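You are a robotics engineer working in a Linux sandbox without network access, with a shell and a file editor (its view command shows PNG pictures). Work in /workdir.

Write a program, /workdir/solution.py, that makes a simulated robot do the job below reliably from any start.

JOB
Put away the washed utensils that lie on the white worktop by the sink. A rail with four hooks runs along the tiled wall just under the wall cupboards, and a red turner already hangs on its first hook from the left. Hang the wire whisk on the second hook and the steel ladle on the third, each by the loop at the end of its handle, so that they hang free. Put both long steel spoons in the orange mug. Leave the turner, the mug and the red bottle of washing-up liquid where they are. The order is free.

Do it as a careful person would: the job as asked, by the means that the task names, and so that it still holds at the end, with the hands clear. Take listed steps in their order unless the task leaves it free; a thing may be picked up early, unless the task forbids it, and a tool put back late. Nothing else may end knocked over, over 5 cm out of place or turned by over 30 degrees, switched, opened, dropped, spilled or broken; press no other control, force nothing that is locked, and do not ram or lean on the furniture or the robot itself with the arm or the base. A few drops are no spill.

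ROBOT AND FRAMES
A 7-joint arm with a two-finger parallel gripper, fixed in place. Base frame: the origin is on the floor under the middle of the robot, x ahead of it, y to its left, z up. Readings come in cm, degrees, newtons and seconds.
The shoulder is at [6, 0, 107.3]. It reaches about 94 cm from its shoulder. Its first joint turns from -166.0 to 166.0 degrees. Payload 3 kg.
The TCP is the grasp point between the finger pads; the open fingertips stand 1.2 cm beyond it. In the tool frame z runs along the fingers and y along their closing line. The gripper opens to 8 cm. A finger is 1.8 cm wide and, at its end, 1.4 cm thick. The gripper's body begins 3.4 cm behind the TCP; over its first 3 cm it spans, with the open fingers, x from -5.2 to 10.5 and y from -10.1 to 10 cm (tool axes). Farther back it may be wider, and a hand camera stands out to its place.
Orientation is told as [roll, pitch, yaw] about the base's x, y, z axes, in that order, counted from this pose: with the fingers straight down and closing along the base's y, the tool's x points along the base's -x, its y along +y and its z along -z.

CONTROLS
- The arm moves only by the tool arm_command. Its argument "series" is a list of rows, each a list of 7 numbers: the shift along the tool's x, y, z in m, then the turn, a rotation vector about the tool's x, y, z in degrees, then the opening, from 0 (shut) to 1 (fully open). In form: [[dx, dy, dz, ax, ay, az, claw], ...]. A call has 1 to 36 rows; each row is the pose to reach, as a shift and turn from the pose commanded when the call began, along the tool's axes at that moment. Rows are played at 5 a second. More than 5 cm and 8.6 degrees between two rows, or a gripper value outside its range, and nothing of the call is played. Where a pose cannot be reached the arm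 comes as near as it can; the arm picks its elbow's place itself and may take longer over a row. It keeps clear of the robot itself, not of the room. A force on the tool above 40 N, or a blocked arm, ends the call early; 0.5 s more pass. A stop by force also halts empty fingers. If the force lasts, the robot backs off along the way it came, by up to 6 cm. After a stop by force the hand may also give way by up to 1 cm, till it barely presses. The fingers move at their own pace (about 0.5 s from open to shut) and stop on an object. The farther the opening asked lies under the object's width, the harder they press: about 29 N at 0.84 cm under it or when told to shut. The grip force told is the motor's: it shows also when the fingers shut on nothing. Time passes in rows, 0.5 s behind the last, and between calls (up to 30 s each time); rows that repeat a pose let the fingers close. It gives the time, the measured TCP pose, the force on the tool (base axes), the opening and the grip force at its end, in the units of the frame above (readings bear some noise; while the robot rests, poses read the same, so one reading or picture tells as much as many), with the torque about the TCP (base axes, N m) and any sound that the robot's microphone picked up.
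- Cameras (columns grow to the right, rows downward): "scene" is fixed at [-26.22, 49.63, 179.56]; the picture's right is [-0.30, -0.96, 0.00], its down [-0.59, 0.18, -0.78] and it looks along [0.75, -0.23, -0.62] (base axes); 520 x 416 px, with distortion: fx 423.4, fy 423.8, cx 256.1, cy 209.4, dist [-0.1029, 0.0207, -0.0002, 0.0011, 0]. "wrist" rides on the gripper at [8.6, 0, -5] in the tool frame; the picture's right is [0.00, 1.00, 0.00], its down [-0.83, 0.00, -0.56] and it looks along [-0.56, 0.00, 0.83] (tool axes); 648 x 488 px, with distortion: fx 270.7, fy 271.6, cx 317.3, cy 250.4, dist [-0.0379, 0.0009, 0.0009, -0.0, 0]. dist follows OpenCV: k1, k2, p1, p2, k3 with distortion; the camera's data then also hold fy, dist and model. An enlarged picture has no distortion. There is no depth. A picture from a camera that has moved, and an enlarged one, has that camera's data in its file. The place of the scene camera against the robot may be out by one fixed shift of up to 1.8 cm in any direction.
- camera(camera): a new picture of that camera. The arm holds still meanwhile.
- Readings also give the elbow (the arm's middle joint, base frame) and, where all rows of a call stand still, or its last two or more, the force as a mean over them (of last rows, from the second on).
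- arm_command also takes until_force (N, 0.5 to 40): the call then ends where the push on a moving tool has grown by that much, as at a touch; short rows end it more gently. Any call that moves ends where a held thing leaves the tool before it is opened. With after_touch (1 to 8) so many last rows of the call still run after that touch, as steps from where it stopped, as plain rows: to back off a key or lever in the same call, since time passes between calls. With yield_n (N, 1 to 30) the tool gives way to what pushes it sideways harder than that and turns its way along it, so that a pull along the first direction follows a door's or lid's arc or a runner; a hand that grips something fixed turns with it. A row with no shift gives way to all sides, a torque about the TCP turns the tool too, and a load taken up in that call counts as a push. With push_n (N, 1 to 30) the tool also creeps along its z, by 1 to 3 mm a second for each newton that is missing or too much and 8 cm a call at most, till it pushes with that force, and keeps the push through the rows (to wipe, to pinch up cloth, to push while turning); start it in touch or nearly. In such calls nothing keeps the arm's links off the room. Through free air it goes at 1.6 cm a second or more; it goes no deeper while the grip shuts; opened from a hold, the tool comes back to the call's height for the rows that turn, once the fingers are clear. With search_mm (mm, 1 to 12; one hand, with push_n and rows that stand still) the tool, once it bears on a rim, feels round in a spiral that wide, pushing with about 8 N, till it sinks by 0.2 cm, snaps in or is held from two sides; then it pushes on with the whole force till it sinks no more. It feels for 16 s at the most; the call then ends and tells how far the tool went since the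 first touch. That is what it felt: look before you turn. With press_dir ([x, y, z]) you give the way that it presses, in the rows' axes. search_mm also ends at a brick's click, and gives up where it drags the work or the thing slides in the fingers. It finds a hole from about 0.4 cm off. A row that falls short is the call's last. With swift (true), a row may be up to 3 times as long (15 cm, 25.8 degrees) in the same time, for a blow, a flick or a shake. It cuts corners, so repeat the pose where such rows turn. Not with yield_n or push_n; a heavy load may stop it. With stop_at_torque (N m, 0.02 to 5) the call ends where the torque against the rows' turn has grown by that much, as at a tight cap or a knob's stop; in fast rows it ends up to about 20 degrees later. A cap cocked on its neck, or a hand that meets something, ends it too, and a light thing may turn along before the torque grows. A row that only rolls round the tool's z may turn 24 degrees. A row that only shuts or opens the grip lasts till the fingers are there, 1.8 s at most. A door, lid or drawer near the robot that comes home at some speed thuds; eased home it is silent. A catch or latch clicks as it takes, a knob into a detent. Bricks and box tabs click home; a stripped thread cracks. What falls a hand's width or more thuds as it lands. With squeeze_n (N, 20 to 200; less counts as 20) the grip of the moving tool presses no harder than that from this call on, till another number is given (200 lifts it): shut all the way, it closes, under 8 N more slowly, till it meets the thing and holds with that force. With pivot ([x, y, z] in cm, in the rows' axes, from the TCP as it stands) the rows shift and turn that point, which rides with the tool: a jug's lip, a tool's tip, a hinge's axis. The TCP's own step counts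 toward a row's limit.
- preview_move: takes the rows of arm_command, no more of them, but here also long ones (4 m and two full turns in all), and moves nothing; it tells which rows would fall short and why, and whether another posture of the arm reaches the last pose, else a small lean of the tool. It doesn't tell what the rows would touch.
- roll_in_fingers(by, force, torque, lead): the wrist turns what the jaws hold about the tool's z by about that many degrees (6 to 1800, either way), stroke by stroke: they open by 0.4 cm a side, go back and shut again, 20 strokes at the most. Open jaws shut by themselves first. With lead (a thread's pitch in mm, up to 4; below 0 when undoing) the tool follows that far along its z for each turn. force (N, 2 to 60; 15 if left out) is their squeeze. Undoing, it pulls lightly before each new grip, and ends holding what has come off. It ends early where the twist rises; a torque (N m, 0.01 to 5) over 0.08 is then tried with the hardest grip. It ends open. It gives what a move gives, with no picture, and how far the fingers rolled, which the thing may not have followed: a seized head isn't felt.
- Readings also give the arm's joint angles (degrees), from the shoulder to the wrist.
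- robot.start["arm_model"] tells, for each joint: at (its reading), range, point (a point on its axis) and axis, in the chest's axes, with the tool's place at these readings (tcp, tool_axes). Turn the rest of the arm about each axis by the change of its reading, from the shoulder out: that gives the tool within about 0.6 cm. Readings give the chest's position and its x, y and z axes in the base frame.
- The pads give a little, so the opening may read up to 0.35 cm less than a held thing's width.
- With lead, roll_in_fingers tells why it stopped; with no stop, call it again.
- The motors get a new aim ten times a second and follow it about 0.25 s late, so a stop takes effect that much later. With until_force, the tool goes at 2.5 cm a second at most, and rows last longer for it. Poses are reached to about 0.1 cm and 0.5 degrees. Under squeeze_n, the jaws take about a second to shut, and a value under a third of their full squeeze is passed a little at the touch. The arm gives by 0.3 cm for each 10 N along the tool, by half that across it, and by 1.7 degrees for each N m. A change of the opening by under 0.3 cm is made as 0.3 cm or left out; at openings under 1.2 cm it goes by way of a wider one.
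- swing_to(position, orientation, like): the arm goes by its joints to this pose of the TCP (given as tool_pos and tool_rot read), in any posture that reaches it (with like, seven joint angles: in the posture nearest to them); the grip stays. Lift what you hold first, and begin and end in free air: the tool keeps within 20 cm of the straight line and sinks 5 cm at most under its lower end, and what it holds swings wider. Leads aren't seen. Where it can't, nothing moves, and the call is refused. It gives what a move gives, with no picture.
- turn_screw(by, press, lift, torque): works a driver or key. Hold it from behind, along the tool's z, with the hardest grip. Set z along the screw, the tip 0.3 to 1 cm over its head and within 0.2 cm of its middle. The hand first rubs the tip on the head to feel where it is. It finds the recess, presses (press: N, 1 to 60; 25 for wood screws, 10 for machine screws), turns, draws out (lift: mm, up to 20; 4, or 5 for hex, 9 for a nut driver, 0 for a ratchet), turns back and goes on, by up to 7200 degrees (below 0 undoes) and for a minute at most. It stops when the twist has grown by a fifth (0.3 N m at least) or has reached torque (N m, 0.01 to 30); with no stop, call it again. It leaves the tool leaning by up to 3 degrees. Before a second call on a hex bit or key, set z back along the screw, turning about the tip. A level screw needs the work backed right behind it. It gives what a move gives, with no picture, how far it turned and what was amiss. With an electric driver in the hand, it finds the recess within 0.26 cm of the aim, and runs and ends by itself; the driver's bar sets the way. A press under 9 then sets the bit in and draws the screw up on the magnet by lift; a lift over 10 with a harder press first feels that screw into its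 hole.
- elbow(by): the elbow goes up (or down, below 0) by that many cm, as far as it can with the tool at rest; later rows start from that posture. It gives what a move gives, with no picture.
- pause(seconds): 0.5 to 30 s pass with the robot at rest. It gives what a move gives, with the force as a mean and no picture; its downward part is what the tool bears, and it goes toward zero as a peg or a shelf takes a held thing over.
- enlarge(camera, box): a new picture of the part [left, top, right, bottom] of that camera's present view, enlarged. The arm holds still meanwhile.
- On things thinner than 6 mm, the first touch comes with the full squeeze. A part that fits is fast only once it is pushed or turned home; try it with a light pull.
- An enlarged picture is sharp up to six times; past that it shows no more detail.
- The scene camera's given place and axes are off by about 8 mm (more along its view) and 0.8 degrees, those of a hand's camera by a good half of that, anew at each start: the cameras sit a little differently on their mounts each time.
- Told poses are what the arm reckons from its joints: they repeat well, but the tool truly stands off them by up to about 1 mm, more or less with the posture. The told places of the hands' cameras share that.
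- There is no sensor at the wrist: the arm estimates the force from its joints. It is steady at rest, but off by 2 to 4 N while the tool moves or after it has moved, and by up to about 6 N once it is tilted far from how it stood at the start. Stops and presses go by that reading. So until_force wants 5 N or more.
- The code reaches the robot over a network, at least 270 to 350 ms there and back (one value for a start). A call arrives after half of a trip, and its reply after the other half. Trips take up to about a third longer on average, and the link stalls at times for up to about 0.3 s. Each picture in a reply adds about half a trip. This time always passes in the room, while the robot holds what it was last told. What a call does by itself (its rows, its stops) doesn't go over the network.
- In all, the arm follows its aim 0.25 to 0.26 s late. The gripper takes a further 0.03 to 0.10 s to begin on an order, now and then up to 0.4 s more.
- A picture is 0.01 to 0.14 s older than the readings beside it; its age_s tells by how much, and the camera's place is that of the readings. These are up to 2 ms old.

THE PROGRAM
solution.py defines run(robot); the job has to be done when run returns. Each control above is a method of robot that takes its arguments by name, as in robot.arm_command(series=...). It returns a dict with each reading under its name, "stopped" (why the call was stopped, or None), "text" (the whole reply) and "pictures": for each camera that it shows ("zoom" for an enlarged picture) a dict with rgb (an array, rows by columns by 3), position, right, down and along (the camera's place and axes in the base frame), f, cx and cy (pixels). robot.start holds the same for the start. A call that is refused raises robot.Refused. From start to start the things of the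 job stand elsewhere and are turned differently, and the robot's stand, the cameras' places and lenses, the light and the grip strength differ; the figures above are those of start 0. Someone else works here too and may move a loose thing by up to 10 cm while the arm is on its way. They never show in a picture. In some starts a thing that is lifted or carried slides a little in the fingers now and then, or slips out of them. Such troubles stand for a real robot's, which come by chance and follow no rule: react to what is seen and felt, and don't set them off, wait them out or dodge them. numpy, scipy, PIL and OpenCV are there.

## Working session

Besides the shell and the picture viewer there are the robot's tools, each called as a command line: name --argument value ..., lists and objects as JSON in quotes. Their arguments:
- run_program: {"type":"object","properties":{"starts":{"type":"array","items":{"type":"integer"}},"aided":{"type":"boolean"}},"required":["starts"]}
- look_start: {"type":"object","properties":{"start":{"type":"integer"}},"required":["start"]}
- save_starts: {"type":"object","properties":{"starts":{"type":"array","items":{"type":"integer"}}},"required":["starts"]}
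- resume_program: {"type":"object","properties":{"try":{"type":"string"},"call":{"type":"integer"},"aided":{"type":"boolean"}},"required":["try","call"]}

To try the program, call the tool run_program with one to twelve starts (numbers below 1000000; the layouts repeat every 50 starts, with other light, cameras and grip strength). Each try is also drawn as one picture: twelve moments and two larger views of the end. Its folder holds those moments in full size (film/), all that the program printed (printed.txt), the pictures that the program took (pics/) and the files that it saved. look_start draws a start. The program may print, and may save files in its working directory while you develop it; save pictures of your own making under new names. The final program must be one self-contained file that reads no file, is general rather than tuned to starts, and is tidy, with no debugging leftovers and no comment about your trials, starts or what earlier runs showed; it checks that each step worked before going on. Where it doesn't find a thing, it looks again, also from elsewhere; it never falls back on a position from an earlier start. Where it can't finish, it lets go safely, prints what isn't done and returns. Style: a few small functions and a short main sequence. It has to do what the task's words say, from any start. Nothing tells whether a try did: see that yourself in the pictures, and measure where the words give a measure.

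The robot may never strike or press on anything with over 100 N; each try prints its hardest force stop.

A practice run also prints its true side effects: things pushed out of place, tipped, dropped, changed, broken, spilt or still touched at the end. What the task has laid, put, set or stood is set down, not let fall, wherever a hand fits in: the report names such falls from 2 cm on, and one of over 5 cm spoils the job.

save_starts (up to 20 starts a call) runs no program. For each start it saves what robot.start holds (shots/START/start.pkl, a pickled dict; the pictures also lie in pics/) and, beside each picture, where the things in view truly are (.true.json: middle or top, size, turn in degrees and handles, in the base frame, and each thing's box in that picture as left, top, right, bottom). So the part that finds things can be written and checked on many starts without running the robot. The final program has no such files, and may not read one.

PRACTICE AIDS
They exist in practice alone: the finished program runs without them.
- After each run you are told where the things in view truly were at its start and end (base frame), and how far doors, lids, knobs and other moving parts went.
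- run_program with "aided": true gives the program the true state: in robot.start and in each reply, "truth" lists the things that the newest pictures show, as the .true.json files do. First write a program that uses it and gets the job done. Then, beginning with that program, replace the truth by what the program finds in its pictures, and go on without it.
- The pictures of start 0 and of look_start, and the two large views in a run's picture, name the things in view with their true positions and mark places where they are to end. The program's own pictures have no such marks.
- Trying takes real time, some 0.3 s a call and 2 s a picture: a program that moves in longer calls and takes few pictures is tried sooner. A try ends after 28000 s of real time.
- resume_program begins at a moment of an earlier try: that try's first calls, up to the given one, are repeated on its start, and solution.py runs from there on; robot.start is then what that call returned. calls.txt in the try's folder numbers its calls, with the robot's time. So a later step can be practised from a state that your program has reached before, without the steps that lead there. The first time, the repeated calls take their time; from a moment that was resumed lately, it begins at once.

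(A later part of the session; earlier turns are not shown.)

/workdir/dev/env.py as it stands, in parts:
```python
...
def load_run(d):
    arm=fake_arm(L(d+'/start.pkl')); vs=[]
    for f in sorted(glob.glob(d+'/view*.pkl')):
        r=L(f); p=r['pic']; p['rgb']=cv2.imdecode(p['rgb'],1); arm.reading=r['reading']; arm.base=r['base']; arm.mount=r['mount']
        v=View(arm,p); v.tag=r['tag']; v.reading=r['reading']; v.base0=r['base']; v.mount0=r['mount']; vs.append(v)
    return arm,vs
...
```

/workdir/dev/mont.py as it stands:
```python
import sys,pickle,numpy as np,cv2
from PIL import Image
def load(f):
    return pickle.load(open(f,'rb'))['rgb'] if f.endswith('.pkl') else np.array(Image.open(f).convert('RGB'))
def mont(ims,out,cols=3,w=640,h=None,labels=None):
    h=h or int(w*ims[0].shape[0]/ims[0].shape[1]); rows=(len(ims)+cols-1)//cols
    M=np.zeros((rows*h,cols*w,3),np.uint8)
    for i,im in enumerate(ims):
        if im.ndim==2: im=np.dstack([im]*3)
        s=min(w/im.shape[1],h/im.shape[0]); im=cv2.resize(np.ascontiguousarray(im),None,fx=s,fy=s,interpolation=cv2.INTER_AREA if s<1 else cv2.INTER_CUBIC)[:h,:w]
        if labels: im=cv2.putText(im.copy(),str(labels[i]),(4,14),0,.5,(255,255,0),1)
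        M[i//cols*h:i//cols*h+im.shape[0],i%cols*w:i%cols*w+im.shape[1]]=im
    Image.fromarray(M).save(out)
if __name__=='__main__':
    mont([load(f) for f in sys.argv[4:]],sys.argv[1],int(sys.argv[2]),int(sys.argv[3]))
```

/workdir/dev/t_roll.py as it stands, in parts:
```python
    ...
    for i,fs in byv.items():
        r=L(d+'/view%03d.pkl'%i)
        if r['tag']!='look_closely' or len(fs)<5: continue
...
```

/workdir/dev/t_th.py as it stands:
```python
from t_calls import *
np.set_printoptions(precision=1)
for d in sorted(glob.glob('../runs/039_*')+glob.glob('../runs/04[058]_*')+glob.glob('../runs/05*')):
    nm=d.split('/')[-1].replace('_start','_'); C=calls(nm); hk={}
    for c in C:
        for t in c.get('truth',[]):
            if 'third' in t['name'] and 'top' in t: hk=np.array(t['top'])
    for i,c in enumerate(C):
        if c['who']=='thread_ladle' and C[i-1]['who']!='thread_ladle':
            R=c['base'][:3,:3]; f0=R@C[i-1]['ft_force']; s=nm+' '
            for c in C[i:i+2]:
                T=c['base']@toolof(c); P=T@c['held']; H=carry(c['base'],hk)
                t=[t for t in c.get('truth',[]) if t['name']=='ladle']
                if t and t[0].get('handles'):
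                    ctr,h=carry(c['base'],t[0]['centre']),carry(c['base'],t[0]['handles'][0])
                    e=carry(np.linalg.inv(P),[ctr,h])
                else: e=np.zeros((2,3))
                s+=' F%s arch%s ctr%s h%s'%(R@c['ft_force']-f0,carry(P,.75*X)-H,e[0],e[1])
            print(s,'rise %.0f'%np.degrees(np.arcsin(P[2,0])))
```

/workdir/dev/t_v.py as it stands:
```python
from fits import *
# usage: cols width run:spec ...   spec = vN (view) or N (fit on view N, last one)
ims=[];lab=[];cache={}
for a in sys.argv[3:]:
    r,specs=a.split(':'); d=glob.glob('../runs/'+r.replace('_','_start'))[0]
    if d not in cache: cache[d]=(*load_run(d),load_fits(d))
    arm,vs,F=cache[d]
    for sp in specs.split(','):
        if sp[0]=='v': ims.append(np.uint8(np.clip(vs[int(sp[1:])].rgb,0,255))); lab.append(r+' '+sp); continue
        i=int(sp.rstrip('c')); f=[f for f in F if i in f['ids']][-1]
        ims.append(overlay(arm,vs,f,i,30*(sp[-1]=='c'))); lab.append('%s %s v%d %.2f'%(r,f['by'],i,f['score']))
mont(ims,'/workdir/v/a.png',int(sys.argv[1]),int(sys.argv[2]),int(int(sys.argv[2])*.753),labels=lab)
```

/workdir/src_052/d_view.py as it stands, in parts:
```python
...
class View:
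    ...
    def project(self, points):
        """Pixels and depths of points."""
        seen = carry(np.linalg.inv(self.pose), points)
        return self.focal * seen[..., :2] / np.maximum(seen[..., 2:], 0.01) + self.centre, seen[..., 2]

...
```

```bash
cd /workdir/dev; ./py t_th.py 2>&1 | cut -c1-230 | tail -50; cat t_calls.py; grep -A22 "hook ladle 0.56" ../runs/052_start120/log.txt | cut -c1-200
```

```text
039_137  F[ 1.  -0.8 -0.8] arch[0.3 0.7 2.1] ctr[-14.5   0.1   4.4] h[-9.   0.1  1.5] F[ 1.2 -1.6  2.4] arch[0.2 0.9 1. ] ctr[-14.5   0.2   4.4] h[-9.   0.2  1.6] rise 62
039_139  F[ 1.6  0.5 -1. ] arch[0.  0.5 2.1] ctr[-13.9   0.2   4.3] h[-8.4  0.   1.2] F[-0.9  0.4  1.5] arch[-0.3  0.6  0.3] ctr[-13.9   0.2   4.2] h[-8.4  0.1  1.2] rise 68
040_63  F[0.6 0.7 1.5] arch[0.1 0.6 2.4] ctr[-14.6  -0.2   4.2] h[-9.1 -0.2  1.3] F[-0.1 -0.6  1.9] arch[-0.   0.8  1. ] ctr[-14.6  -0.2   4.3] h[-9.1 -0.1  1.4] rise 68
040_71  F[ 0.3 -0.8  0.7] arch[0.2 0.3 2.1] ctr[-14.6   0.1   4.3] h[-9.1  0.1  1.3] F[-0.3 -1.5  2.2] arch[0.  0.5 1.1] ctr[-14.6   0.2   4.3] h[-9.2  0.1  1.4] rise 59
040_74  F[-0.7 -0.8  0.7] arch[ 0.1 -0.1  2.2] ctr[-14.4   0.3   4.2] h[-9.   0.1  1.3] F[-1.6  1.5  2.9] arch[-0.1 -0.3  1.1] ctr[-14.4   0.3   4.3] h[-9.   0.2  1.3] rise 46
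040_75  F[ 0.6 -0.8  0.7] arch[-1.8 -2.7  4.7] ctr[-14.5  -0.1   4.3] h[-9.3 -0.1  1. ] F[ 0.6 -0.8  0.5] arch[-1.9 -2.7  4.7] ctr[-14.5  -0.1   4.3] h[-9.3 -0.1  0.9] rise 62
040_75  F[-0.2 -0.   0.7] arch[-1.2 -2.8  4.8] ctr[-14.5   0.1   4.2] h[-9.3  0.   1. ] F[0.2 0.1 0.5] arch[-1.2 -2.8  4.8] ctr[-14.5   0.1   4.2] h[-9.3  0.   0.9] rise 58
040_75  F[-0.9 -0.4  1. ] arch[-1.1 -2.9  4.6] ctr[-14.6   0.1   4.2] h[-9.3  0.1  0.8] F[-0.7 -0.4  0.9] arch[-1.2 -3.   4.6] ctr[-14.6   0.1   4.2] h[-9.4  0.   0.8] rise 58
040_75  F[-1.1  1.2  0.5] arch[-1.  -2.9  4.6] ctr[-14.5   0.1   4.2] h[-9.2  0.   0.9] F[-1.3  1.1  0.8] arch[-1.1 -2.9  4.6] ctr[-14.4   0.    4.2] h[-9.2 -0.   0.9] rise 58
040_75  F[-0.6  1.   0.2] arch[0.1 0.6 2.1] ctr[-14.9  -0.    4.3] h[-9.4 -0.1  1.2] F[-0.1 -0.1  1.6] arch[0.  0.6 1.3] ctr[-14.9  -0.1   4.3] h[-9.4 -0.1  1.4] rise 68
040_78  F[-0.   0.7  1.3] arch[-0.  -0.4  2. ] ctr[-14.1  -0.    4.2] h[-8.6 -0.1  1.3] F[0.5 1.2 0.9] arch[-0.  -0.7  0.7] ctr[-14.1   0.    4.2] h[-8.6 -0.   1.2] rise 50
040_80  F[ 0.1 -1.1  2.5] arch[-0.1  0.5  2.1] ctr[-14.1  -0.1   4.1] h[-8.7 -0.2  1.1] F[-0.4 -0.9  1.5] arch[-0.4  0.7  0.6] ctr[-14.1  -0.1   4.2] h[-8.7 -0.2  1.3] rise 68
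040_82  F[-0.2  0.1  0.7] arch[0.3 0.7 2. ] ctr[-14.8  -0.    4.3] h[-9.4 -0.1  1.4] F[0.1 0.1 0.2] arch[0.1 0.7 1.3] ctr[-14.8  -0.    4.3] h[-9.3 -0.1  1.4] rise 68
040_86  F[-1.2 -0.6  0.9] arch[0.2 1.2 2.2] ctr[-14.6   0.2   4.2] h[-9.1 -0.   1.6] F[-0.4 -0.7  2. ] arch[-0.   1.3  0.9] ctr[-14.6   0.1   4.3] h[-9.1  0.   1.5] rise 68
040_88  F[-0.1 -0.5  0.4] arch[0.3 0.6 2.2] ctr[-14.4  -0.    4.3] h[-8.9 -0.1  1.3] F[0.6 0.2 1.8] arch[-0.   0.8  0.7] ctr[-14.4   0.1   4.4] h[-8.9  0.   1.5] rise 68
045_124  F[-1.  -0.2  2.5] arch[ 0.2 -0.3  2.1] ctr[-14.8   0.3   4.5] h[-9.3  0.2  1.5] F[1.4 1.8 3.1] arch[ 0.2 -0.4  1.5] ctr[-14.8   0.3   4.5] h[-9.3  0.1  1.5] rise 42
045_75  F[ 0.9 -0.2 -0.3] arch[0.  0.4 2.2] ctr[-14.5   0.2   4.1] h[-9.1  0.1  1.1] F[ 0.8 -0.9  3.2] arch[-0.   0.5  0.9] ctr[-14.5   0.1   4.1] h[-9.1 -0.   1.2] rise 68
045_77  F[ 0.3 -1.2  1.1] arch[0.3 0.  2.1] ctr[-14.4   0.4   4.4] h[-9.   0.2  1.3] F[-0.4 -1.8  0.7] arch[0.1 0.4 1. ] ctr[-14.4   0.3   4.4] h[-9.   0.1  1.3] rise 58
045_79  F[ 0.1 -0.8  2. ] arch[-0.2  0.3  2.1] ctr[-13.8   0.1   4.3] h[-8.5 -0.1  1.1] F[ 0.1 -1.5  2. ] arch[-0.3  0.6  0.4] ctr[-13.9  -0.1   4.4] h[-8.5 -0.1  1.3] rise 68
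045_81  F[0.1 0.6 0.3] arch[0.2 0.8 2. ] ctr[-14.7  -0.    4.2] h[-9.2 -0.1  1.3] F[-0.5  0.2  1.4] arch[0.2 0.9 1. ] ctr[-14.7   0.1   4.3] h[-9.2  0.1  1.4] rise 68
045_83  F[1.3 2.7 0.4] arch[0.3 0.7 2.2] ctr[-14.4   0.2   4.3] h[-8.9  0.1  1.5] F[3.  2.7 1.8] arch[-0.  1.  1.] ctr[-14.4   0.3   4.4] h[-8.9  0.1  1.5] rise 59
045_84  F[-0.  -0.6 -1.6] arch[0.1 0.3 1.9] ctr[-14.2  -0.    4.1] h[-8.6 -0.1  1.1] F[-0.8 -0.1  2.7] arch[-0.1  0.7  0.6] ctr[-14.2   0.1   4.2] h[-8.7  0.   1.3] rise 59
045_85  F[ 0.1 -0.1  0.3] arch[0.1 0.9 2.2] ctr[-14.5  -0.    4.5] h[-9.1  0.   1.5] F[ 0.3 -0.4  1.8] arch[-0.   1.   0.9] ctr[-14.5  -0.1   4.5] h[-9.  -0.1  1.6] rise 68
045_87  F[ 0.1  2.1 -0.2] arch[0.1 0.8 2.3] ctr[-15.   -0.    4.4] h[-9.5 -0.1  1.5] F[ 0.9 -0.7  0. ] arch[0.  0.8 1.5] ctr[-15.   -0.1   4.4] h[-9.6 -0.2  1.5] rise 68
045_89  F[0.7 1.1 0.3] arch[0.1 0.7 2.2] ctr[-14.3   0.3   4.4] h[-8.9 -0.1  1.5] F[0.4 0.8 1.2] arch[-0.   0.9  0.9] ctr[-14.3   0.2   4.3] h[-8.9 -0.   1.4] rise 68
048_101  F[ 1.3 -0.5 -0.9] arch[0.1 0.4 2.2] ctr[-14.1   0.    4.4] h[-8.7 -0.   1.4] F[ 1.  -0.1 -0.1] arch[-0.1  0.8  0.7] ctr[-14.1   0.1   4.5] h[-8.7  0.   1.5] rise 59
048_102  F[ 0.1 -0.1  0.3] arch[0.1 0.6 2.1] ctr[-13.9   0.1   4.2] h[-8.4 -0.2  1.3] F[-1.9 -0.7  1.3] arch[-0.2  1.   0.6] ctr[-14.2  -0.2   4.3] h[-8.6 -0.1  1.6] rise 62
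048_104  F[-0.3  1.   0.2] arch[0.2 0.1 2.1] ctr[-14.8   0.1   4.4] h[-9.4  0.   1.3] F[0.5 1.8 0.1] arch[0.  0.2 1.3] ctr[-14.7   0.2   4.3] h[-9.4  0.   1.2] rise 59
048_105  F[1.4 1.8 1.9] arch[0.3 1.1 2.2] ctr[-15.3   0.2   4.6] h[-9.8  0.1  1.8] F[ 1.8 -0.1  3.4] arch[0.3 1.1 1.8] ctr[-15.4   0.2   4.6] h[-9.8  0.1  1.8] rise 68
048_105  F[ 1.3 -0.6  2.4] arch[0.3 1.1 2. ] ctr[-14.9   0.1   4.3] h[-9.4  0.1  1.4] F[-0.6  0.3  2.2] arch[0.2 1.1 1.2] ctr[-14.9   0.1   4.4] h[-9.4  0.1  1.5] rise 68
048_107  F[0.4 1.1 0.6] arch[0.3 0.2 2.1] ctr[-14.2   0.3   4.3] h[-8.8  0.2  1.3] F[0.4 1.1 1.4] arch[0.1 0.5 0.7] ctr[-14.3   0.3   4.3] h[-8.8  0.2  1.3] rise 59
048_111  F[-0.8  0.4  0.2] arch[0.1 0.2 2.2] ctr[-14.5  -0.1   4. ] h[-9.  -0.2  1.2] F[-1.1 -0.1  0.2] arch[-0.   0.5  1. ] ctr[-14.5  -0.1   4. ] h[-9.  -0.1  1.2] rise 58
048_113  F[1.8 0.  0.3] arch[-0.   0.5  2.1] ctr[-14.4   0.1   4.3] h[-8.9 -0.1  1.6] F[ 1.3 -0.8  3.4] arch[-0.2  0.9  1. ] ctr[-14.4   0.1   4.3] h[-8.9 -0.   1.7] rise 59
048_114  F[ 1.2 -0.1 -0.3] arch[0.  0.8 2.2] ctr[-14.   -0.1   4.4] h[-8.6 -0.2  1.3] F[1.  0.9 0.2] arch[-0.2  0.8  0.4] ctr[-14.   -0.    4.4] h[-8.6 -0.1  1.4] rise 70
048_116  F[ 3.3 -3.2 12.7] arch[0.  0.3 2.8] ctr[-15.3  -0.2   4.6] h[-9.8 -0.   1.7] F[ 1.9 -1.2  0.7] arch[0.2 0.2 2.7] ctr[-15.3  -0.2   4.5] h[-9.8 -0.   1.6] rise 62
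050_108  F[ 1.6 -1.3  0.5] arch[-0.2  0.4  4.8] ctr[-14.5   0.1   4.6] h[-9.1  0.1  1.6] F[ 1.1 -0.1  1.1] arch[0.3 0.9 1. ] ctr[-14.6   0.1   4.6] h[-9.2  0.2  1.7] rise 68
052_117  F[ 0.4 -0.9  1. ] arch[-0.3 -0.3  4.7] ctr[-14.5  -0.1   4.5] h[-8.9 -0.1  1.6] F[ 1.2 -0.6  1.3] arch[-0.   0.8  1.1] ctr[-14.5  -0.1   4.5] h[-9.  -0.1  1.6] rise 62
052_118  F[-0.5  1.1  0.5] arch[-0.3 -0.1  4.3] ctr[-14.4   0.3   4.2] h[-9.1  0.2  0.9] F[-1.1  0.3 -1.3] arch[ 0.2 -1.2 -0.7] ctr[-14.5   0.4   4.1] h[-9.1  0.1  0.8] rise 42
052_118  F[2.4 0.4 0. ] arch[-0.4  0.3  4.4] ctr[-14.2   0.    4.3] h[-9.  -0.1  0.8] F[ 0.3 -2.5  0.8] arch[ 0.  -1.  -0.7] ctr[-14.2  -0.1   4.3] h[-9.  -0.2  0.8] rise 46
052_118  F[ 1.4 -2.2 -1. ] arch[-0.2  0.1  4.4] ctr[-14.1   0.2   4.5] h[-8.7  0.   1.5] F[ 3.1 -2.1  2.2] arch[ 0.3 -0.7  0.8] ctr[-14.2   0.2   4.6] h[-8.7 -0.1  1.6] rise 46
052_119  F[-0.2 -1.2  1.4] arch[-0.6  0.4  5. ] ctr[-14.3   0.    4.5] h[-8.9 -0.   1.4] F[ 0.  -1.1  3.5] arch[-0.1  1.   0.8] ctr[-14.4   0.1   4.6] h[-8.9  0.   1.6] rise 68
052_120  F[-2.3 -2.2  0.8] arch[-0.5 -1.2  5.1] ctr[-14.   -0.    4.4] h[-8.8  0.1  1. ] F[-1.6 -2.4  0.1] arch[ 0.1 -0.4  1.5] ctr[-14.    0.3   4.3] h[-8.8  0.7  1.1] rise 58
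052_121  F[ 0.1 -1.3 -0.2] arch[-0.5 -0.2  4.8] ctr[-14.4  -0.1   4.5] h[-9.  -0.2  1.5] F[2.1 0.1 0.7] arch[-0.1  0.9  1.1] ctr[-14.5  -0.    4.6] h[-9.  -0.1  1.7] rise 59
052_122  F[ 0.4 -0.3 -1.1] arch[-0.2  0.   4.9] ctr[-14.6   0.2   4. ] h[-9.1  0.2  1.1] F[-0.2  1.2  0.5] arch[0.3 0.6 0.8] ctr[-14.6   0.3   4.1] h[-9.1  0.3  1.2] rise 68
052_123  F[0.5 0.4 1.1] arch[-0.5  0.8  4.9] ctr[-13.5  -0.1   4.1] h[-8.  -0.1  1.2] F[0.4 0.1 4.4] arch[-0.2  0.8 -0.2] ctr[-13.5  -0.1   4.1] h[-8.  -0.   1.2] rise 75
052_125  F[-2.1 -1.7  1.7] arch[-0.2  0.1  4.9] ctr[-14.4   0.4   4.4] h[-9.   0.3  1.4] F[-2.4  0.1  3.8] arch[0.3 0.7 0.9] ctr[-14.4   0.2   4.5] h[-9.   0.2  1.4] rise 68
052_128  F[ 0.7  2.3 -0.8] arch[-0.7 -0.   4.6] ctr[-14.2   0.3   4.4] h[-8.8  0.2  1.4] F[2.  1.9 1. ] arch[-0.2 -0.7  1. ] ctr[-14.2   0.3   4.4] h[-8.8  0.2  1.5] rise 51
052_130  F[-2.5 -1.1  1.5] arch[-0.4  0.2  4.9] ctr[-14.1   0.2   4.4] h[-8.7  0.   1.3] F[-1.  -2.4  3.2] arch[-0.   0.9  0.6] ctr[-14.2   0.3   4.5] h[-8.7  0.2  1.5] rise 68
052_132  F[ 0.6 -0.1  1.2] arch[-0.2  0.3  4.8] ctr[-14.5  -0.    4.2] h[-8.9 -0.   1.3] F[-0.8 -1.6  3.3] arch[0.1 0.9 0.8] ctr[-14.5   0.1   4.2] h[-8.9  0.1  1.4] rise 68
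052_159  F[-0.4 -0.8 -0.3] arch[-0.3  0.4  5. ] ctr[-14.4   0.    4.6] h[-8.9  0.1  1.5] F[0.6 0.1 1.1] arch[0.2 1.  0.8] ctr[-14.4   0.1   4.6] h[-9.   0.1  1.6] rise 68
from env import *
def calls(d):
    C=[]
    with open(glob.glob('../runs/'+d.replace('_','_start'))[0]+'/calls.pkl','rb') as f:
        while True:
            try: C.append(pickle.load(f))
            except EOFError: return C
def toolof(c): return pose(c['tool_pos'],Rotation.from_euler('xyz',c['tool_rot'],degrees=True).as_matrix()@FINGERS_DOWN)
if __name__=='__main__':
  d,t0,t1,nm=sys.argv[1],float(sys.argv[2]),float(sys.argv[3]),sys.argv[4]
  np.set_printoptions(precision=1)
  for c in calls(d):
    if t0<=c['time_s']<=t1:
        T=toolof(c); K=c['base']@T; Ti=np.linalg.inv(T)
        ts=[np.r_[carry(Ti,t['centre']),carry(Ti,t['handles'][0]) if t.get('handles') else []] for t in c.get('truth',[]) if nm in t['name'] and 'centre' in t]
        print(c['time_s'],c['who'],'at',K[:3,3],'up',K[2,:3],'w %.2f'%c['gripper_width'],c['grip_force'],c['ft_force'],np.array2string(min(ts,key=lambda p:np.linalg.norm(p[:3])),precision=2) if ts else '',(c['stopped'] or '')[:50])
[554/1218] hook ladle 0.56 [ -0.15 -10.44 142.64] [46, 47]
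[568/1246] close ladle 0.88 [ 0.13 -0.28 -0.17 -0.02  0.11 -0.2 ] -30.00 48
[568/1247] slide ladle [-21.89 -12.12   0.     0.    -0.   -60.  ] (-16, 0, 0.87) [  0.    0.   -0.8 180.    0.    0. ] 0
[576/1262] close ladle 0.93 [-0.07 -0.06 -0.03 -0.01  0.08 -0.15] -30.00 49
[605/1316] slid [-0.5, 0.0, 0.5] stopped in row 6: the force on the tool changed by as much as was asked; the commanded pose now lies on the row's line, as far along as the tool got 0.37
[611/1333] close ladle 0.95 [ -1.2   -0.22  -0.48 -53.88   5.48   7.95] -84.00 50
[630/1358] righted -84.00 [-0.2, -0.1, 1.7] None [ 0.04 -0.02 -0.03]
[635/1376] close ladle 0.86 [  0.99   0.32  -0.09 -29.99   0.94   0.41] -30.00 51
[652/1399] righted -30.00 [-0.3, 0.7, 11.8] None [ 0.09 -0.02  0.42]
[657/1425] close ladle 0.78 [-0.13 -0.05  0.01 -0.24 -0.   -2.63] 0.00 52
[671/1442] close ladle 0.79 [-0.   -0.25  0.   -0.11 -0.   -1.16] 0.00 53
[675/1448] down [-0.07 -0.   -0.01 -0.09  0.3  -0.22] [-1.0, -0.2, -0.4] None
[678/1453] grip 1.11 24.20
[679/1456]    TRUE in hand pick [ 5.22 -0.12 -2.84 10.7  -0.04  0.12] 
[681/1462] held ladle 1.15 [-0.    0.03  0.29  0.    0.08  0.04] 1.11 54
[681/1465] plan 43 [array([ 90., -66.,  37.]), array([ 77., -68.,  41.])] [-24.04  -3.73 -10.12 124.48  90.28 120.05  89.22]
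[681/1465] lead 7
[688/1478]    TRUE in hand come_to_hook [ 4.56  0.01 -3.12 10.42 -0.03 -1.11] [-0.66  0.13 -0.28 -0.27  0.01 -1.22]
[689/1481]    TRUE in hand come_to_hook [ 2.92 -0.04 -4.05  9.12  0.06 -3.95] [-1.63 -0.05 -0.93 -1.3   0.1  -2.85]
[690/1483]    TRUE in hand come_to_hook [ 2.72  0.08 -4.07  8.94  0.06 -4.28] [-0.2   0.12 -0.02 -0.19 -0.01 -0.33]
[693/1491] held ladle 0.58 [  0.    -0.1   -1.47  -0.   -28.97  -0.65] 1.11 55
[693/1492] plan 0 [array([ 86., -70.,  33.]), array([ 68., -77.,  38.])] [-18.41  -3.4  -13.67 110.05  68.51 115.04  90.62]
[693/1492] lead 7
```

```bash
cd /workdir/dev; ./py t_v.py 3 520 052_120:v57,v58,59,v63,v83 052_119:29; cp ../v/a.png ../v/b.png; ./py t_v.py 3 520 052_118:v39,v40,v41,v42,v98,v99
```

```text
(no output)
```

View /workdir/v/b.png

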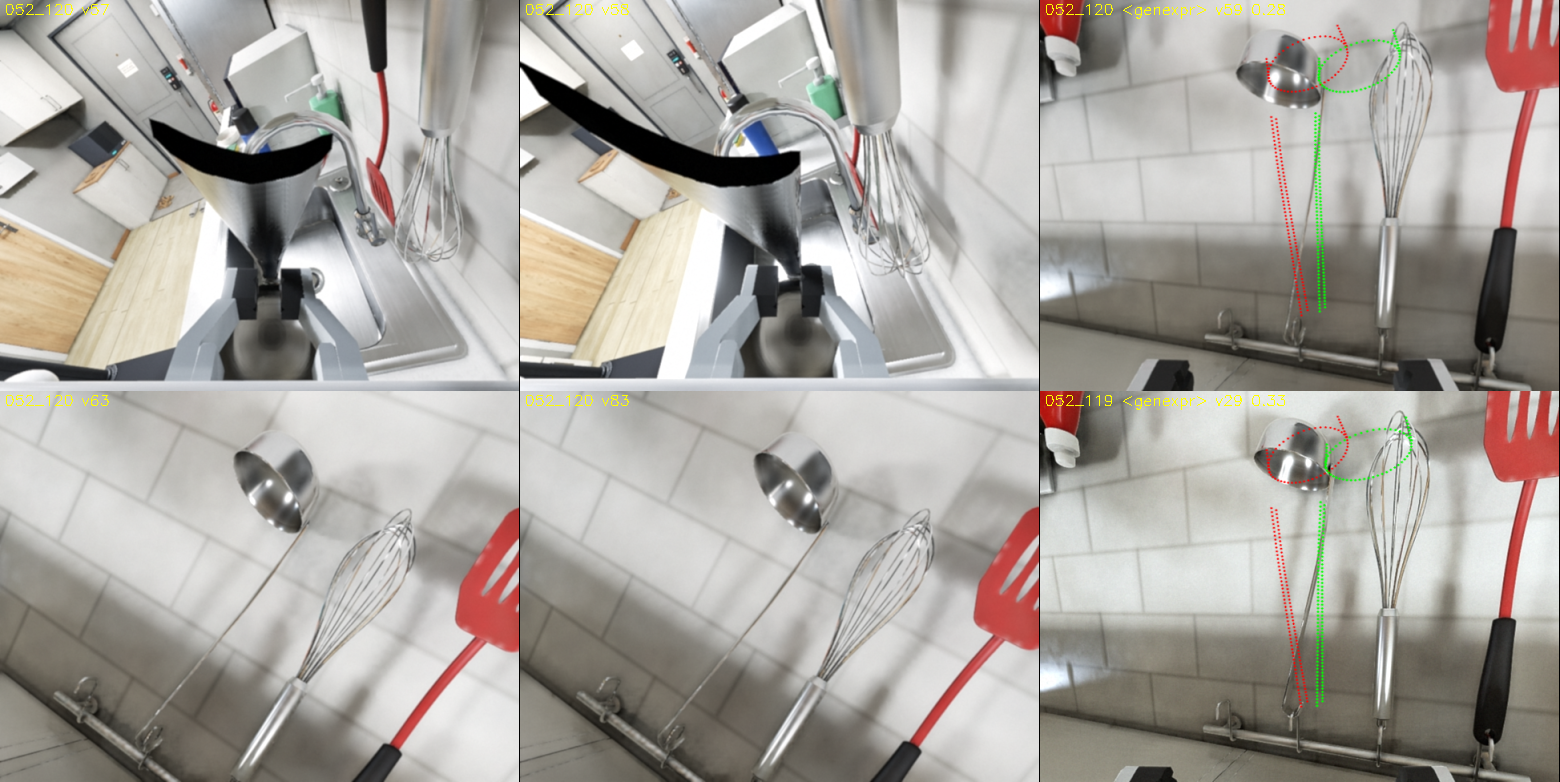

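View /workdir/v/a.png

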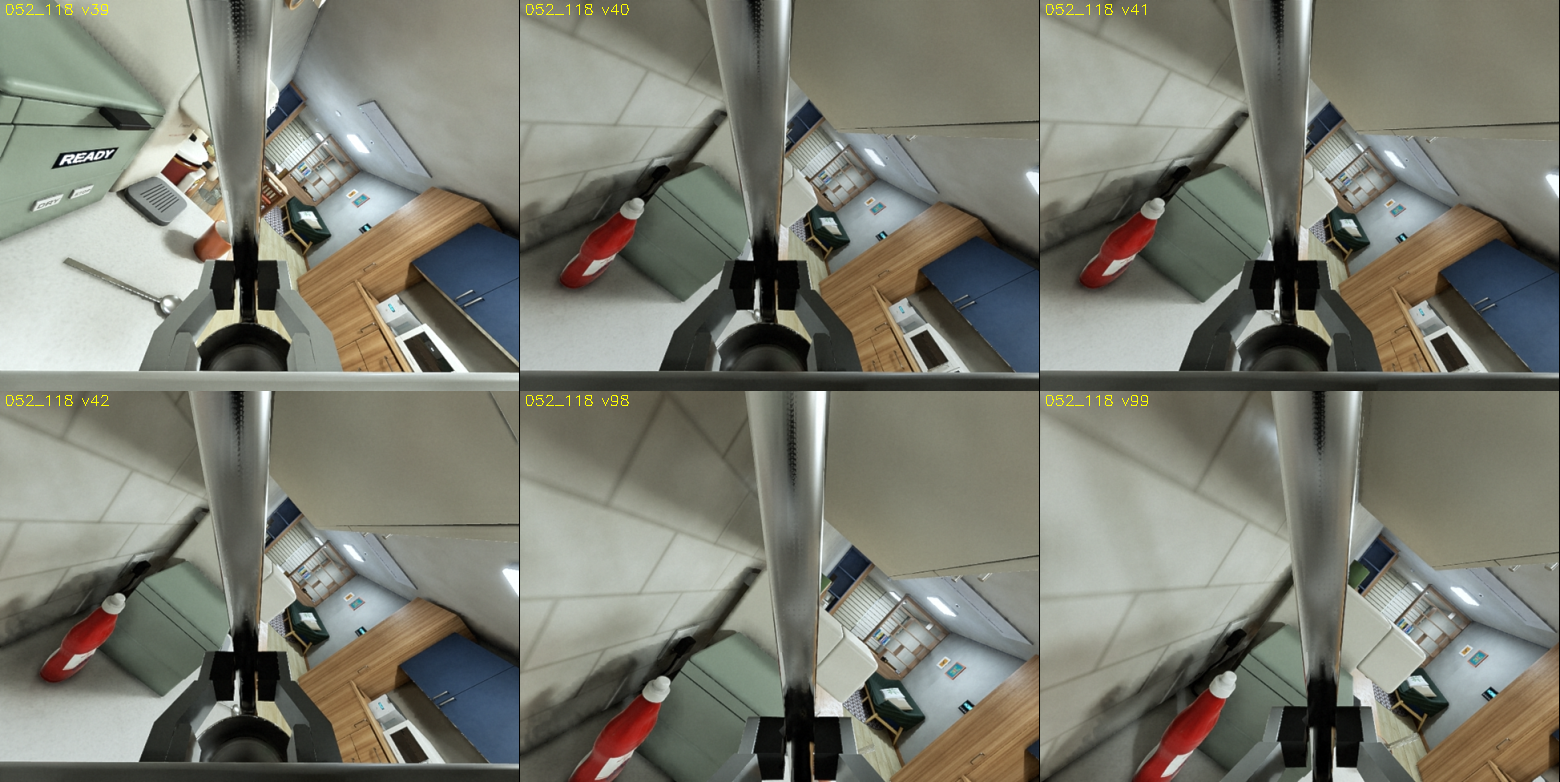

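```bash
cd /workdir/dev; grep -A40 "hook ladle 0.56" ../runs/052_start120/log.txt | tail -19 | cut -c1-250; ./py t_calls.py 052_120 690 745 ladle
```

```text
[693/1492] lead 7
[696/1500] held ladle 0.94 [ 0.    0.14  0.04 -0.   -3.12 -0.37] 1.11 56
[702/1512] held ladle 0.97 [ 0.    0.    0.01  0.   -0.27 -0.18] 1.11 57
[713/1535]    TRUE in hand thread_ladle [ 2.62 -0.25 -4.12  8.81 -0.55 -4.46] [-0.1  -0.33 -0.05 -0.12 -0.6  -0.18]
[713/1535] lowered 0 [ 0.07 -0.1   1.37] [0.3, -1.1, -3.1] stopped in row 29: the force on the tool changed by as much as was asked; the commanded pose now lies on the row's line, as far along as the tool got expected 0.56
[713/1538] held ladle 0.73 [-0.    0.05  0.05  0.   -0.39  2.06] 1.11 58
[718/1547] swung [-0.5, -1.4, -1.8] None
[723/1557]    TRUE in hand hang [ 3.25  3.15 -3.55  9.14  1.52 -4.43] [0.63 3.4  0.57 0.32 2.07 0.03]
[743/1591] hangs ladle 0.57 59
[748/1601] close second spoon 0.86 [-0.66 -0.07 -0.01  0.02  0.   -0.89] 0.00 60
[748/1601] end -0.23 1.00
[754/1612] close second spoon 0.77 [-0.    0.08 -0.   -0.01  0.    0.48] 0.00 61
[754/1612] end 0.05 0.00
[758/1617] down [ 0.01 -0.   -0.2  -0.1   0.1  -0.02] [-1.3, 3.5, 7.0] None
[761/1623] grip 0.78 24.00
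[762/1627]    TRUE in hand pick [-4.98 -0.04  1.51] 
[764/1630] STOP pick stopped in row 3: the held thing left the tool; the commanded pose is now the measured one [-0.3, 0.3, -0.2] [  9.2 -26.2 -48.3 151.3 -31.   46.4  52.5]
[764/1630]    TRUE in hand pick [-4.07  0.01  8.07] [0.91 0.05 6.56]
[764/1630] FAILED the arm stopped: stopped in row 3: the held thing left the tool; the commanded pose is now the measured one
690.4 come_to_hook at [-39.2 -20.9 113.9] up [ 1.  -0.1 -0.2] w 1.11 24.2 [1.7, 1.1, -2.7] [ 2.72  0.08 -4.07  8.94  0.06 -4.28] 
691.9 come_to_hook at [-38.7 -24.6 115.3] up [ 1.  -0.3  0.1] w 1.11 23.4 [0.9, 2.3, -3.4] [ 2.77 -0.01 -4.11  8.99  0.02 -4.25] 
693.2 come_to_hook at [-39.1 -29.4 116.6] up [ 0.9 -0.4  0.3] w 1.11 24.0 [0.9, 1.4, -3.2] [ 2.91  0.02 -4.04  9.12 -0.06 -4.06] 
696.3 come_to_hook at [-38.5 -29.6 116.8] up [ 0.9 -0.4 -0.2] w 1.11 23.9 [1.1, 0.9, -2.3] [ 2.69  0.09 -4.16  8.87 -0.05 -4.34] 
701.5 come_to_hook at [-12.8  -7.2 130.8] up [ 0.9 -0.4 -0.2] w 1.11 24.0 [1.9, 1.3, -3.2] [ 2.68  0.05 -4.07  8.88  0.02 -4.35] 
705.9 thread_ladle at [ -7.9  -6.  130.4] up [ 0.9 -0.4 -0.2] w 1.11 24.2 [-0.4, -0.9, -2.4] [ 2.61  0.05 -4.17  8.81 -0.01 -4.44] 
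712.6 thread_ladle at [ -7.4  -5.  126.9] up [ 0.9 -0.4 -0.2] w 1.11 24.4 [0.3, -1.1, -3.1] [ 2.62 -0.25 -4.12  8.81 -0.55 -4.46] stopped in row 29: the force on the tool changed b
717.5 hang at [ -5.1  -8.  125.9] up [ 0.9 -0.3 -0.4] w 1.11 24.1 [-0.5, -1.4, -1.8] [ 2.62 -0.3  -4.14  8.85 -0.51 -4.47] 
723.1 hang at [ -5.1  -7.8 125.8] up [ 0.9 -0.3 -0.4] w 7.99 0.1 [-0.4, 1.1, -0.9] [ 3.25  3.15 -3.55  9.14  1.52 -4.43] 
725.0 hang at [ -6.2 -13.1 128.3] up [ 0.9 -0.3 -0.4] w 7.99 0.1 [1.0, 1.4, -0.6] [2.71 2.84 1.29 8.67 1.41 0.89] 
727.0 see_hanging at [ -6.2 -14.3 124.3] up [ 0.8 -0.3 -0.6] w 7.99 0.0 [0.1, 0.6, -0.5] [ 6.64  1.05 -0.13 12.41 -0.52 -1.54] 
728.4 see_hanging at [ -7.1 -15.9 120.6] up [ 0.7 -0.2 -0.7] w 7.99 0.1 [1.6, 1.0, -0.5] [10.31  0.24 -2.64 15.72 -1.27 -5.11] 
729.8 see_hanging at [ -8.7 -17.5 117.3] up [ 0.5 -0.2 -0.8] w 7.99 0.2 [-0.3, 0.9, 0.5] [13.33  0.55 -6.08 18.22 -0.73 -9.58] 
731.2 see_hanging at [-10.9 -19.2 114.5] up [ 0.4 -0.1 -0.9] w 7.99 0.1 [0.4, 0.7, -0.3] [ 15.38   2.11 -10.18  19.58   1.19 -14.57] 
732.5 see_hanging at [-13.1 -20.8 112.5] up [ 0.2 -0.1 -1. ] w 7.99 0.0 [0.0, -0.2, 0.4] [ 15.75   4.63 -14.45  19.07   4.13 -19.59] 
733.9 see_hanging at [-15.4 -22.2 110.9] up [ 0. -0. -1.] w 7.99 0.0 [0.2, 0.2, 1.0] [ 14.29   8.23 -18.46  16.64   8.2  -24.14] 
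735.2 see_hanging at [-17.5 -23.2 110. ] up [-0.2 -0.  -1. ] w 7.99 0.1 [-0.2, 0.3, -0.1] [ 10.77  12.28 -21.51  12.05  12.66 -27.5 ] 
736.6 see_hanging at [-19.3 -23.6 109.3] up [-0.3 -0.  -0.9] w 7.99 0.0 [-0.5, 1.7, 2.0] [  4.86  15.93 -23.41   4.95  16.59 -29.52] 
737.9 see_hanging at [-17.7 -20.3 116.4] up [-0.5  0.1 -0.9] w 7.99 0.1 [-1.0, 1.1, 1.7] [ -2.16  18.16 -11.82  -3.37  20.09 -17.52] 
739.2 see_hanging at [-17.3 -15.4 123.6] up [-0.7  0.1 -0.7] w 7.99 0.0 [-0.6, 0.7, 1.6] [-6.54 14.97  1.09 -9.28 17.69 -3.69] 
741.4 see_hanging at [-18.5  -9.5 130.4] up [-0.8  0.1 -0.6] w 7.99 0.1 [0.0, 0.6, 1.7] [ -6.59   7.45  13.   -10.75  10.29   9.48] 
742.8 see_hanging at [-21.8  -2.9 136.5] up [-0.9 -0.  -0.4] w 7.99 0.1 [0.2, 1.3, 0.8] [-1.35 -2.37 22.39 -6.71 -0.11 20.41] 
```

```bash
cd /workdir/dev; cat fits.py env.py | head -80; cat > t_z.py <<'E'
from fits import *
ims=[];lab=[]
for a in sys.argv[1:]:
    r,specs=a.split(':'); d=glob.glob('../runs/'+r.replace('_','_start'))[0]
    arm,vs=load_run(d)
    for sp in specs.split(','):
        v=vs[int(sp)]; R=pickle.load(open(d+'/view%03d.pkl'%int(sp),'rb')); arm.base,arm.mount=R['base'],R['mount']
        p,dep=v.project(np.array([[0,-10,142.3]])); p=p[0]; h=int(5*v.focal[0]/dep[0])
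        im=np.pad(np.uint8(np.clip(v.rgb,0,255)),((300,300),(300,300),(0,0)))[int(p[1])+300-h:int(p[1])+300+h,int(p[0])+300-h:int(p[0])+300+h]
        ims.append(cv2.resize(im,(500,500),interpolation=cv2.INTER_CUBIC)); lab.append(r+' '+sp)
mont(ims,'/workdir/v/a.png',3,500,500,labels=lab)
E
./py t_z.py 052_120:59,63,83 052_119:29,42 052_118:100; ls ../runs/052_start120/film
```

```text
from env import *
def load_fits(d):
    F=[]
    with open(d+'/fits.pkl','rb') as f:
        while True:
            try: F.append(pickle.load(f))
            except EOFError: return F
def overlay(arm,vs,f,i,crop=None):
    arm.base,arm.mount=f['base'],f['mount']; v=vs[i].in_hand() if f['riding'] else vs[i]
    im=draw(v,f['outline'],f['start'],col=(255,0,0),rad=.7); im=draw(v,f['outline'],f['T'],im,rad=.9)
    if crop:
        p=v.project(carry(f['T'],f['outline'][:,:3]))[0]; lo=np.clip(p.min(0)-crop,0,None).astype(int); hi=(p.max(0)+crop).astype(int)
        if (hi>lo+5).all() and lo[0]<im.shape[1]-5 and lo[1]<im.shape[0]-5: im=im[lo[1]:hi[1],lo[0]:hi[0]]
    return im
if __name__=='__main__':
    d=sys.argv[1]; arm,vs=load_run(d); F=load_fits(d)
    if len(sys.argv)==2:
        for k,f in enumerate(F):
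            if len(f['ids'])>1 or f['by'] not in('settle','refine_kitchen') or f['ids'][0]>3: print(k,f['by'],f['ids'],'%.2f'%f['score'],as_six(between(f['start'],f['T'])))
    else:
        ims=[];lab=[]
        for a in sys.argv[4:]:
            if a[0]=='v': ims.append(vs[int(a[1:])].rgb); lab.append(a+' '+vs[int(a[1:])].tag); continue
            k=int(a.rstrip('c')); f=F[k]
            for i in f['ids']: ims.append(overlay(arm,vs,f,i,30*(a[-1]=='c'))); lab.append('%d %s v%d %.2f'%(k,f['by'],i,f['score']))
        mont(ims,'/workdir/v/a.png',int(sys.argv[2]),int(sys.argv[3]),int(int(sys.argv[3])*.753),labels=lab)
import sys,glob,pickle,json,time,types
sys.path.insert(0,'/workdir/dev')
from mont import mont
for _f in sorted(glob.glob('/workdir/src/[a-y]_*.py')): exec(compile(open(_f).read(),_f,'exec'))
np.set_printoptions(precision=2,suppress=True,linewidth=200)
def L(f): return pickle.load(open(f,'rb'))
def things0(s):
    T={}
    for c in ('scene','wrist'):
        for t in json.load(open(f'/workdir/shots/{s}/pics/000_{c}.true.json'))['things']:
            T[(t['name'],tuple(t.get('centre',[0])))]=t
    return list(T.values())
def true_kitchen(ts):
    for t in ts:
        if 'hook' in t['name'] and 'top' in t:
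            K=pose((*t['top'][:2],0))@turn(Z,t['yaw']+90)
            return K@pose(10*Y) if 'third' in t['name'] else K
def fake_arm(start): return Arm(types.SimpleNamespace(start=start))
def draw(view,outline,T,im=None,col=(0,255,0),rad=1):
    im=np.clip(view.rgb,0,255).astype(np.uint8) if im is None else im
    P=carry(T,outline[:,:3]); t=outline[:,3:6]@T[:3,:3].T
    P=P+unit(np.cross(t,P-view.pose[:3,3]))*outline[:,6:7]
    for p in view.project(P)[0]:
        if np.abs(p).max()<3000: cv2.circle(im,(int(p[0]*16),int(p[1]*16)),int(rad*16),col,-1,cv2.LINE_AA,4)
    return im
def load_run(d):
    arm=fake_arm(L(d+'/start.pkl')); vs=[]
    for f in sorted(glob.glob(d+'/view*.pkl')):
        r=L(f); p=r['pic']; p['rgb']=cv2.imdecode(p['rgb'],1); arm.reading=r['reading']; arm.base=r['base']; arm.mount=r['mount']
        v=View(arm,p); v.tag=r['tag']; v.reading=r['reading']; v.base0=r['base']; v.mount0=r['mount']; vs.append(v)
    return arm,vs
def rectv(view,T,xr,yr,ppc=60,gain=1,grid=1):
    xs=np.arange(xr[0],xr[1],1/ppc); ys=np.arange(yr[1],yr[0],-1/ppc)
    P=carry(T,np.stack([*np.meshgrid(xs,ys),np.zeros((len(ys),len(xs)))],-1))
    im=np.clip(view.sample(view.rgb,P)*float(gain),0,255).astype(np.uint8); ov=im.copy()
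    if grid:
      for x in np.arange(np.ceil(xr[0]/grid)*grid,xr[1],grid):
        A=int(round((x-xr[0])*ppc)); cv2.line(ov,(A,0),(A,im.shape[0]),(0,255,255),1)
        for o in (im,ov): cv2.putText(o,'%g'%x,(A+2,12),0,.4,(255,0,0),1)
      for y in np.arange(np.ceil(yr[0]/grid)*grid,yr[1],grid):
        B=int(round((yr[1]-y)*ppc)); cv2.line(ov,(0,B),(im.shape[1],B),(0,255,255),1)
        for o in (im,ov): cv2.putText(o,'%g'%y,(2,B-2),0,.4,(255,0,0),1)
    return cv2.addWeighted(im,.7,ov,.3,0)
def note(*a): print(*a)
def view_ids(v): return ''
00_0s.png
01_61s.png
02_85s.png
03_126s.png
04_162s.png
05_261s.png
06_323s.png
07_455s.png
08_576s.png
09_795s.png
10_936s.png
11_1040s.png
```

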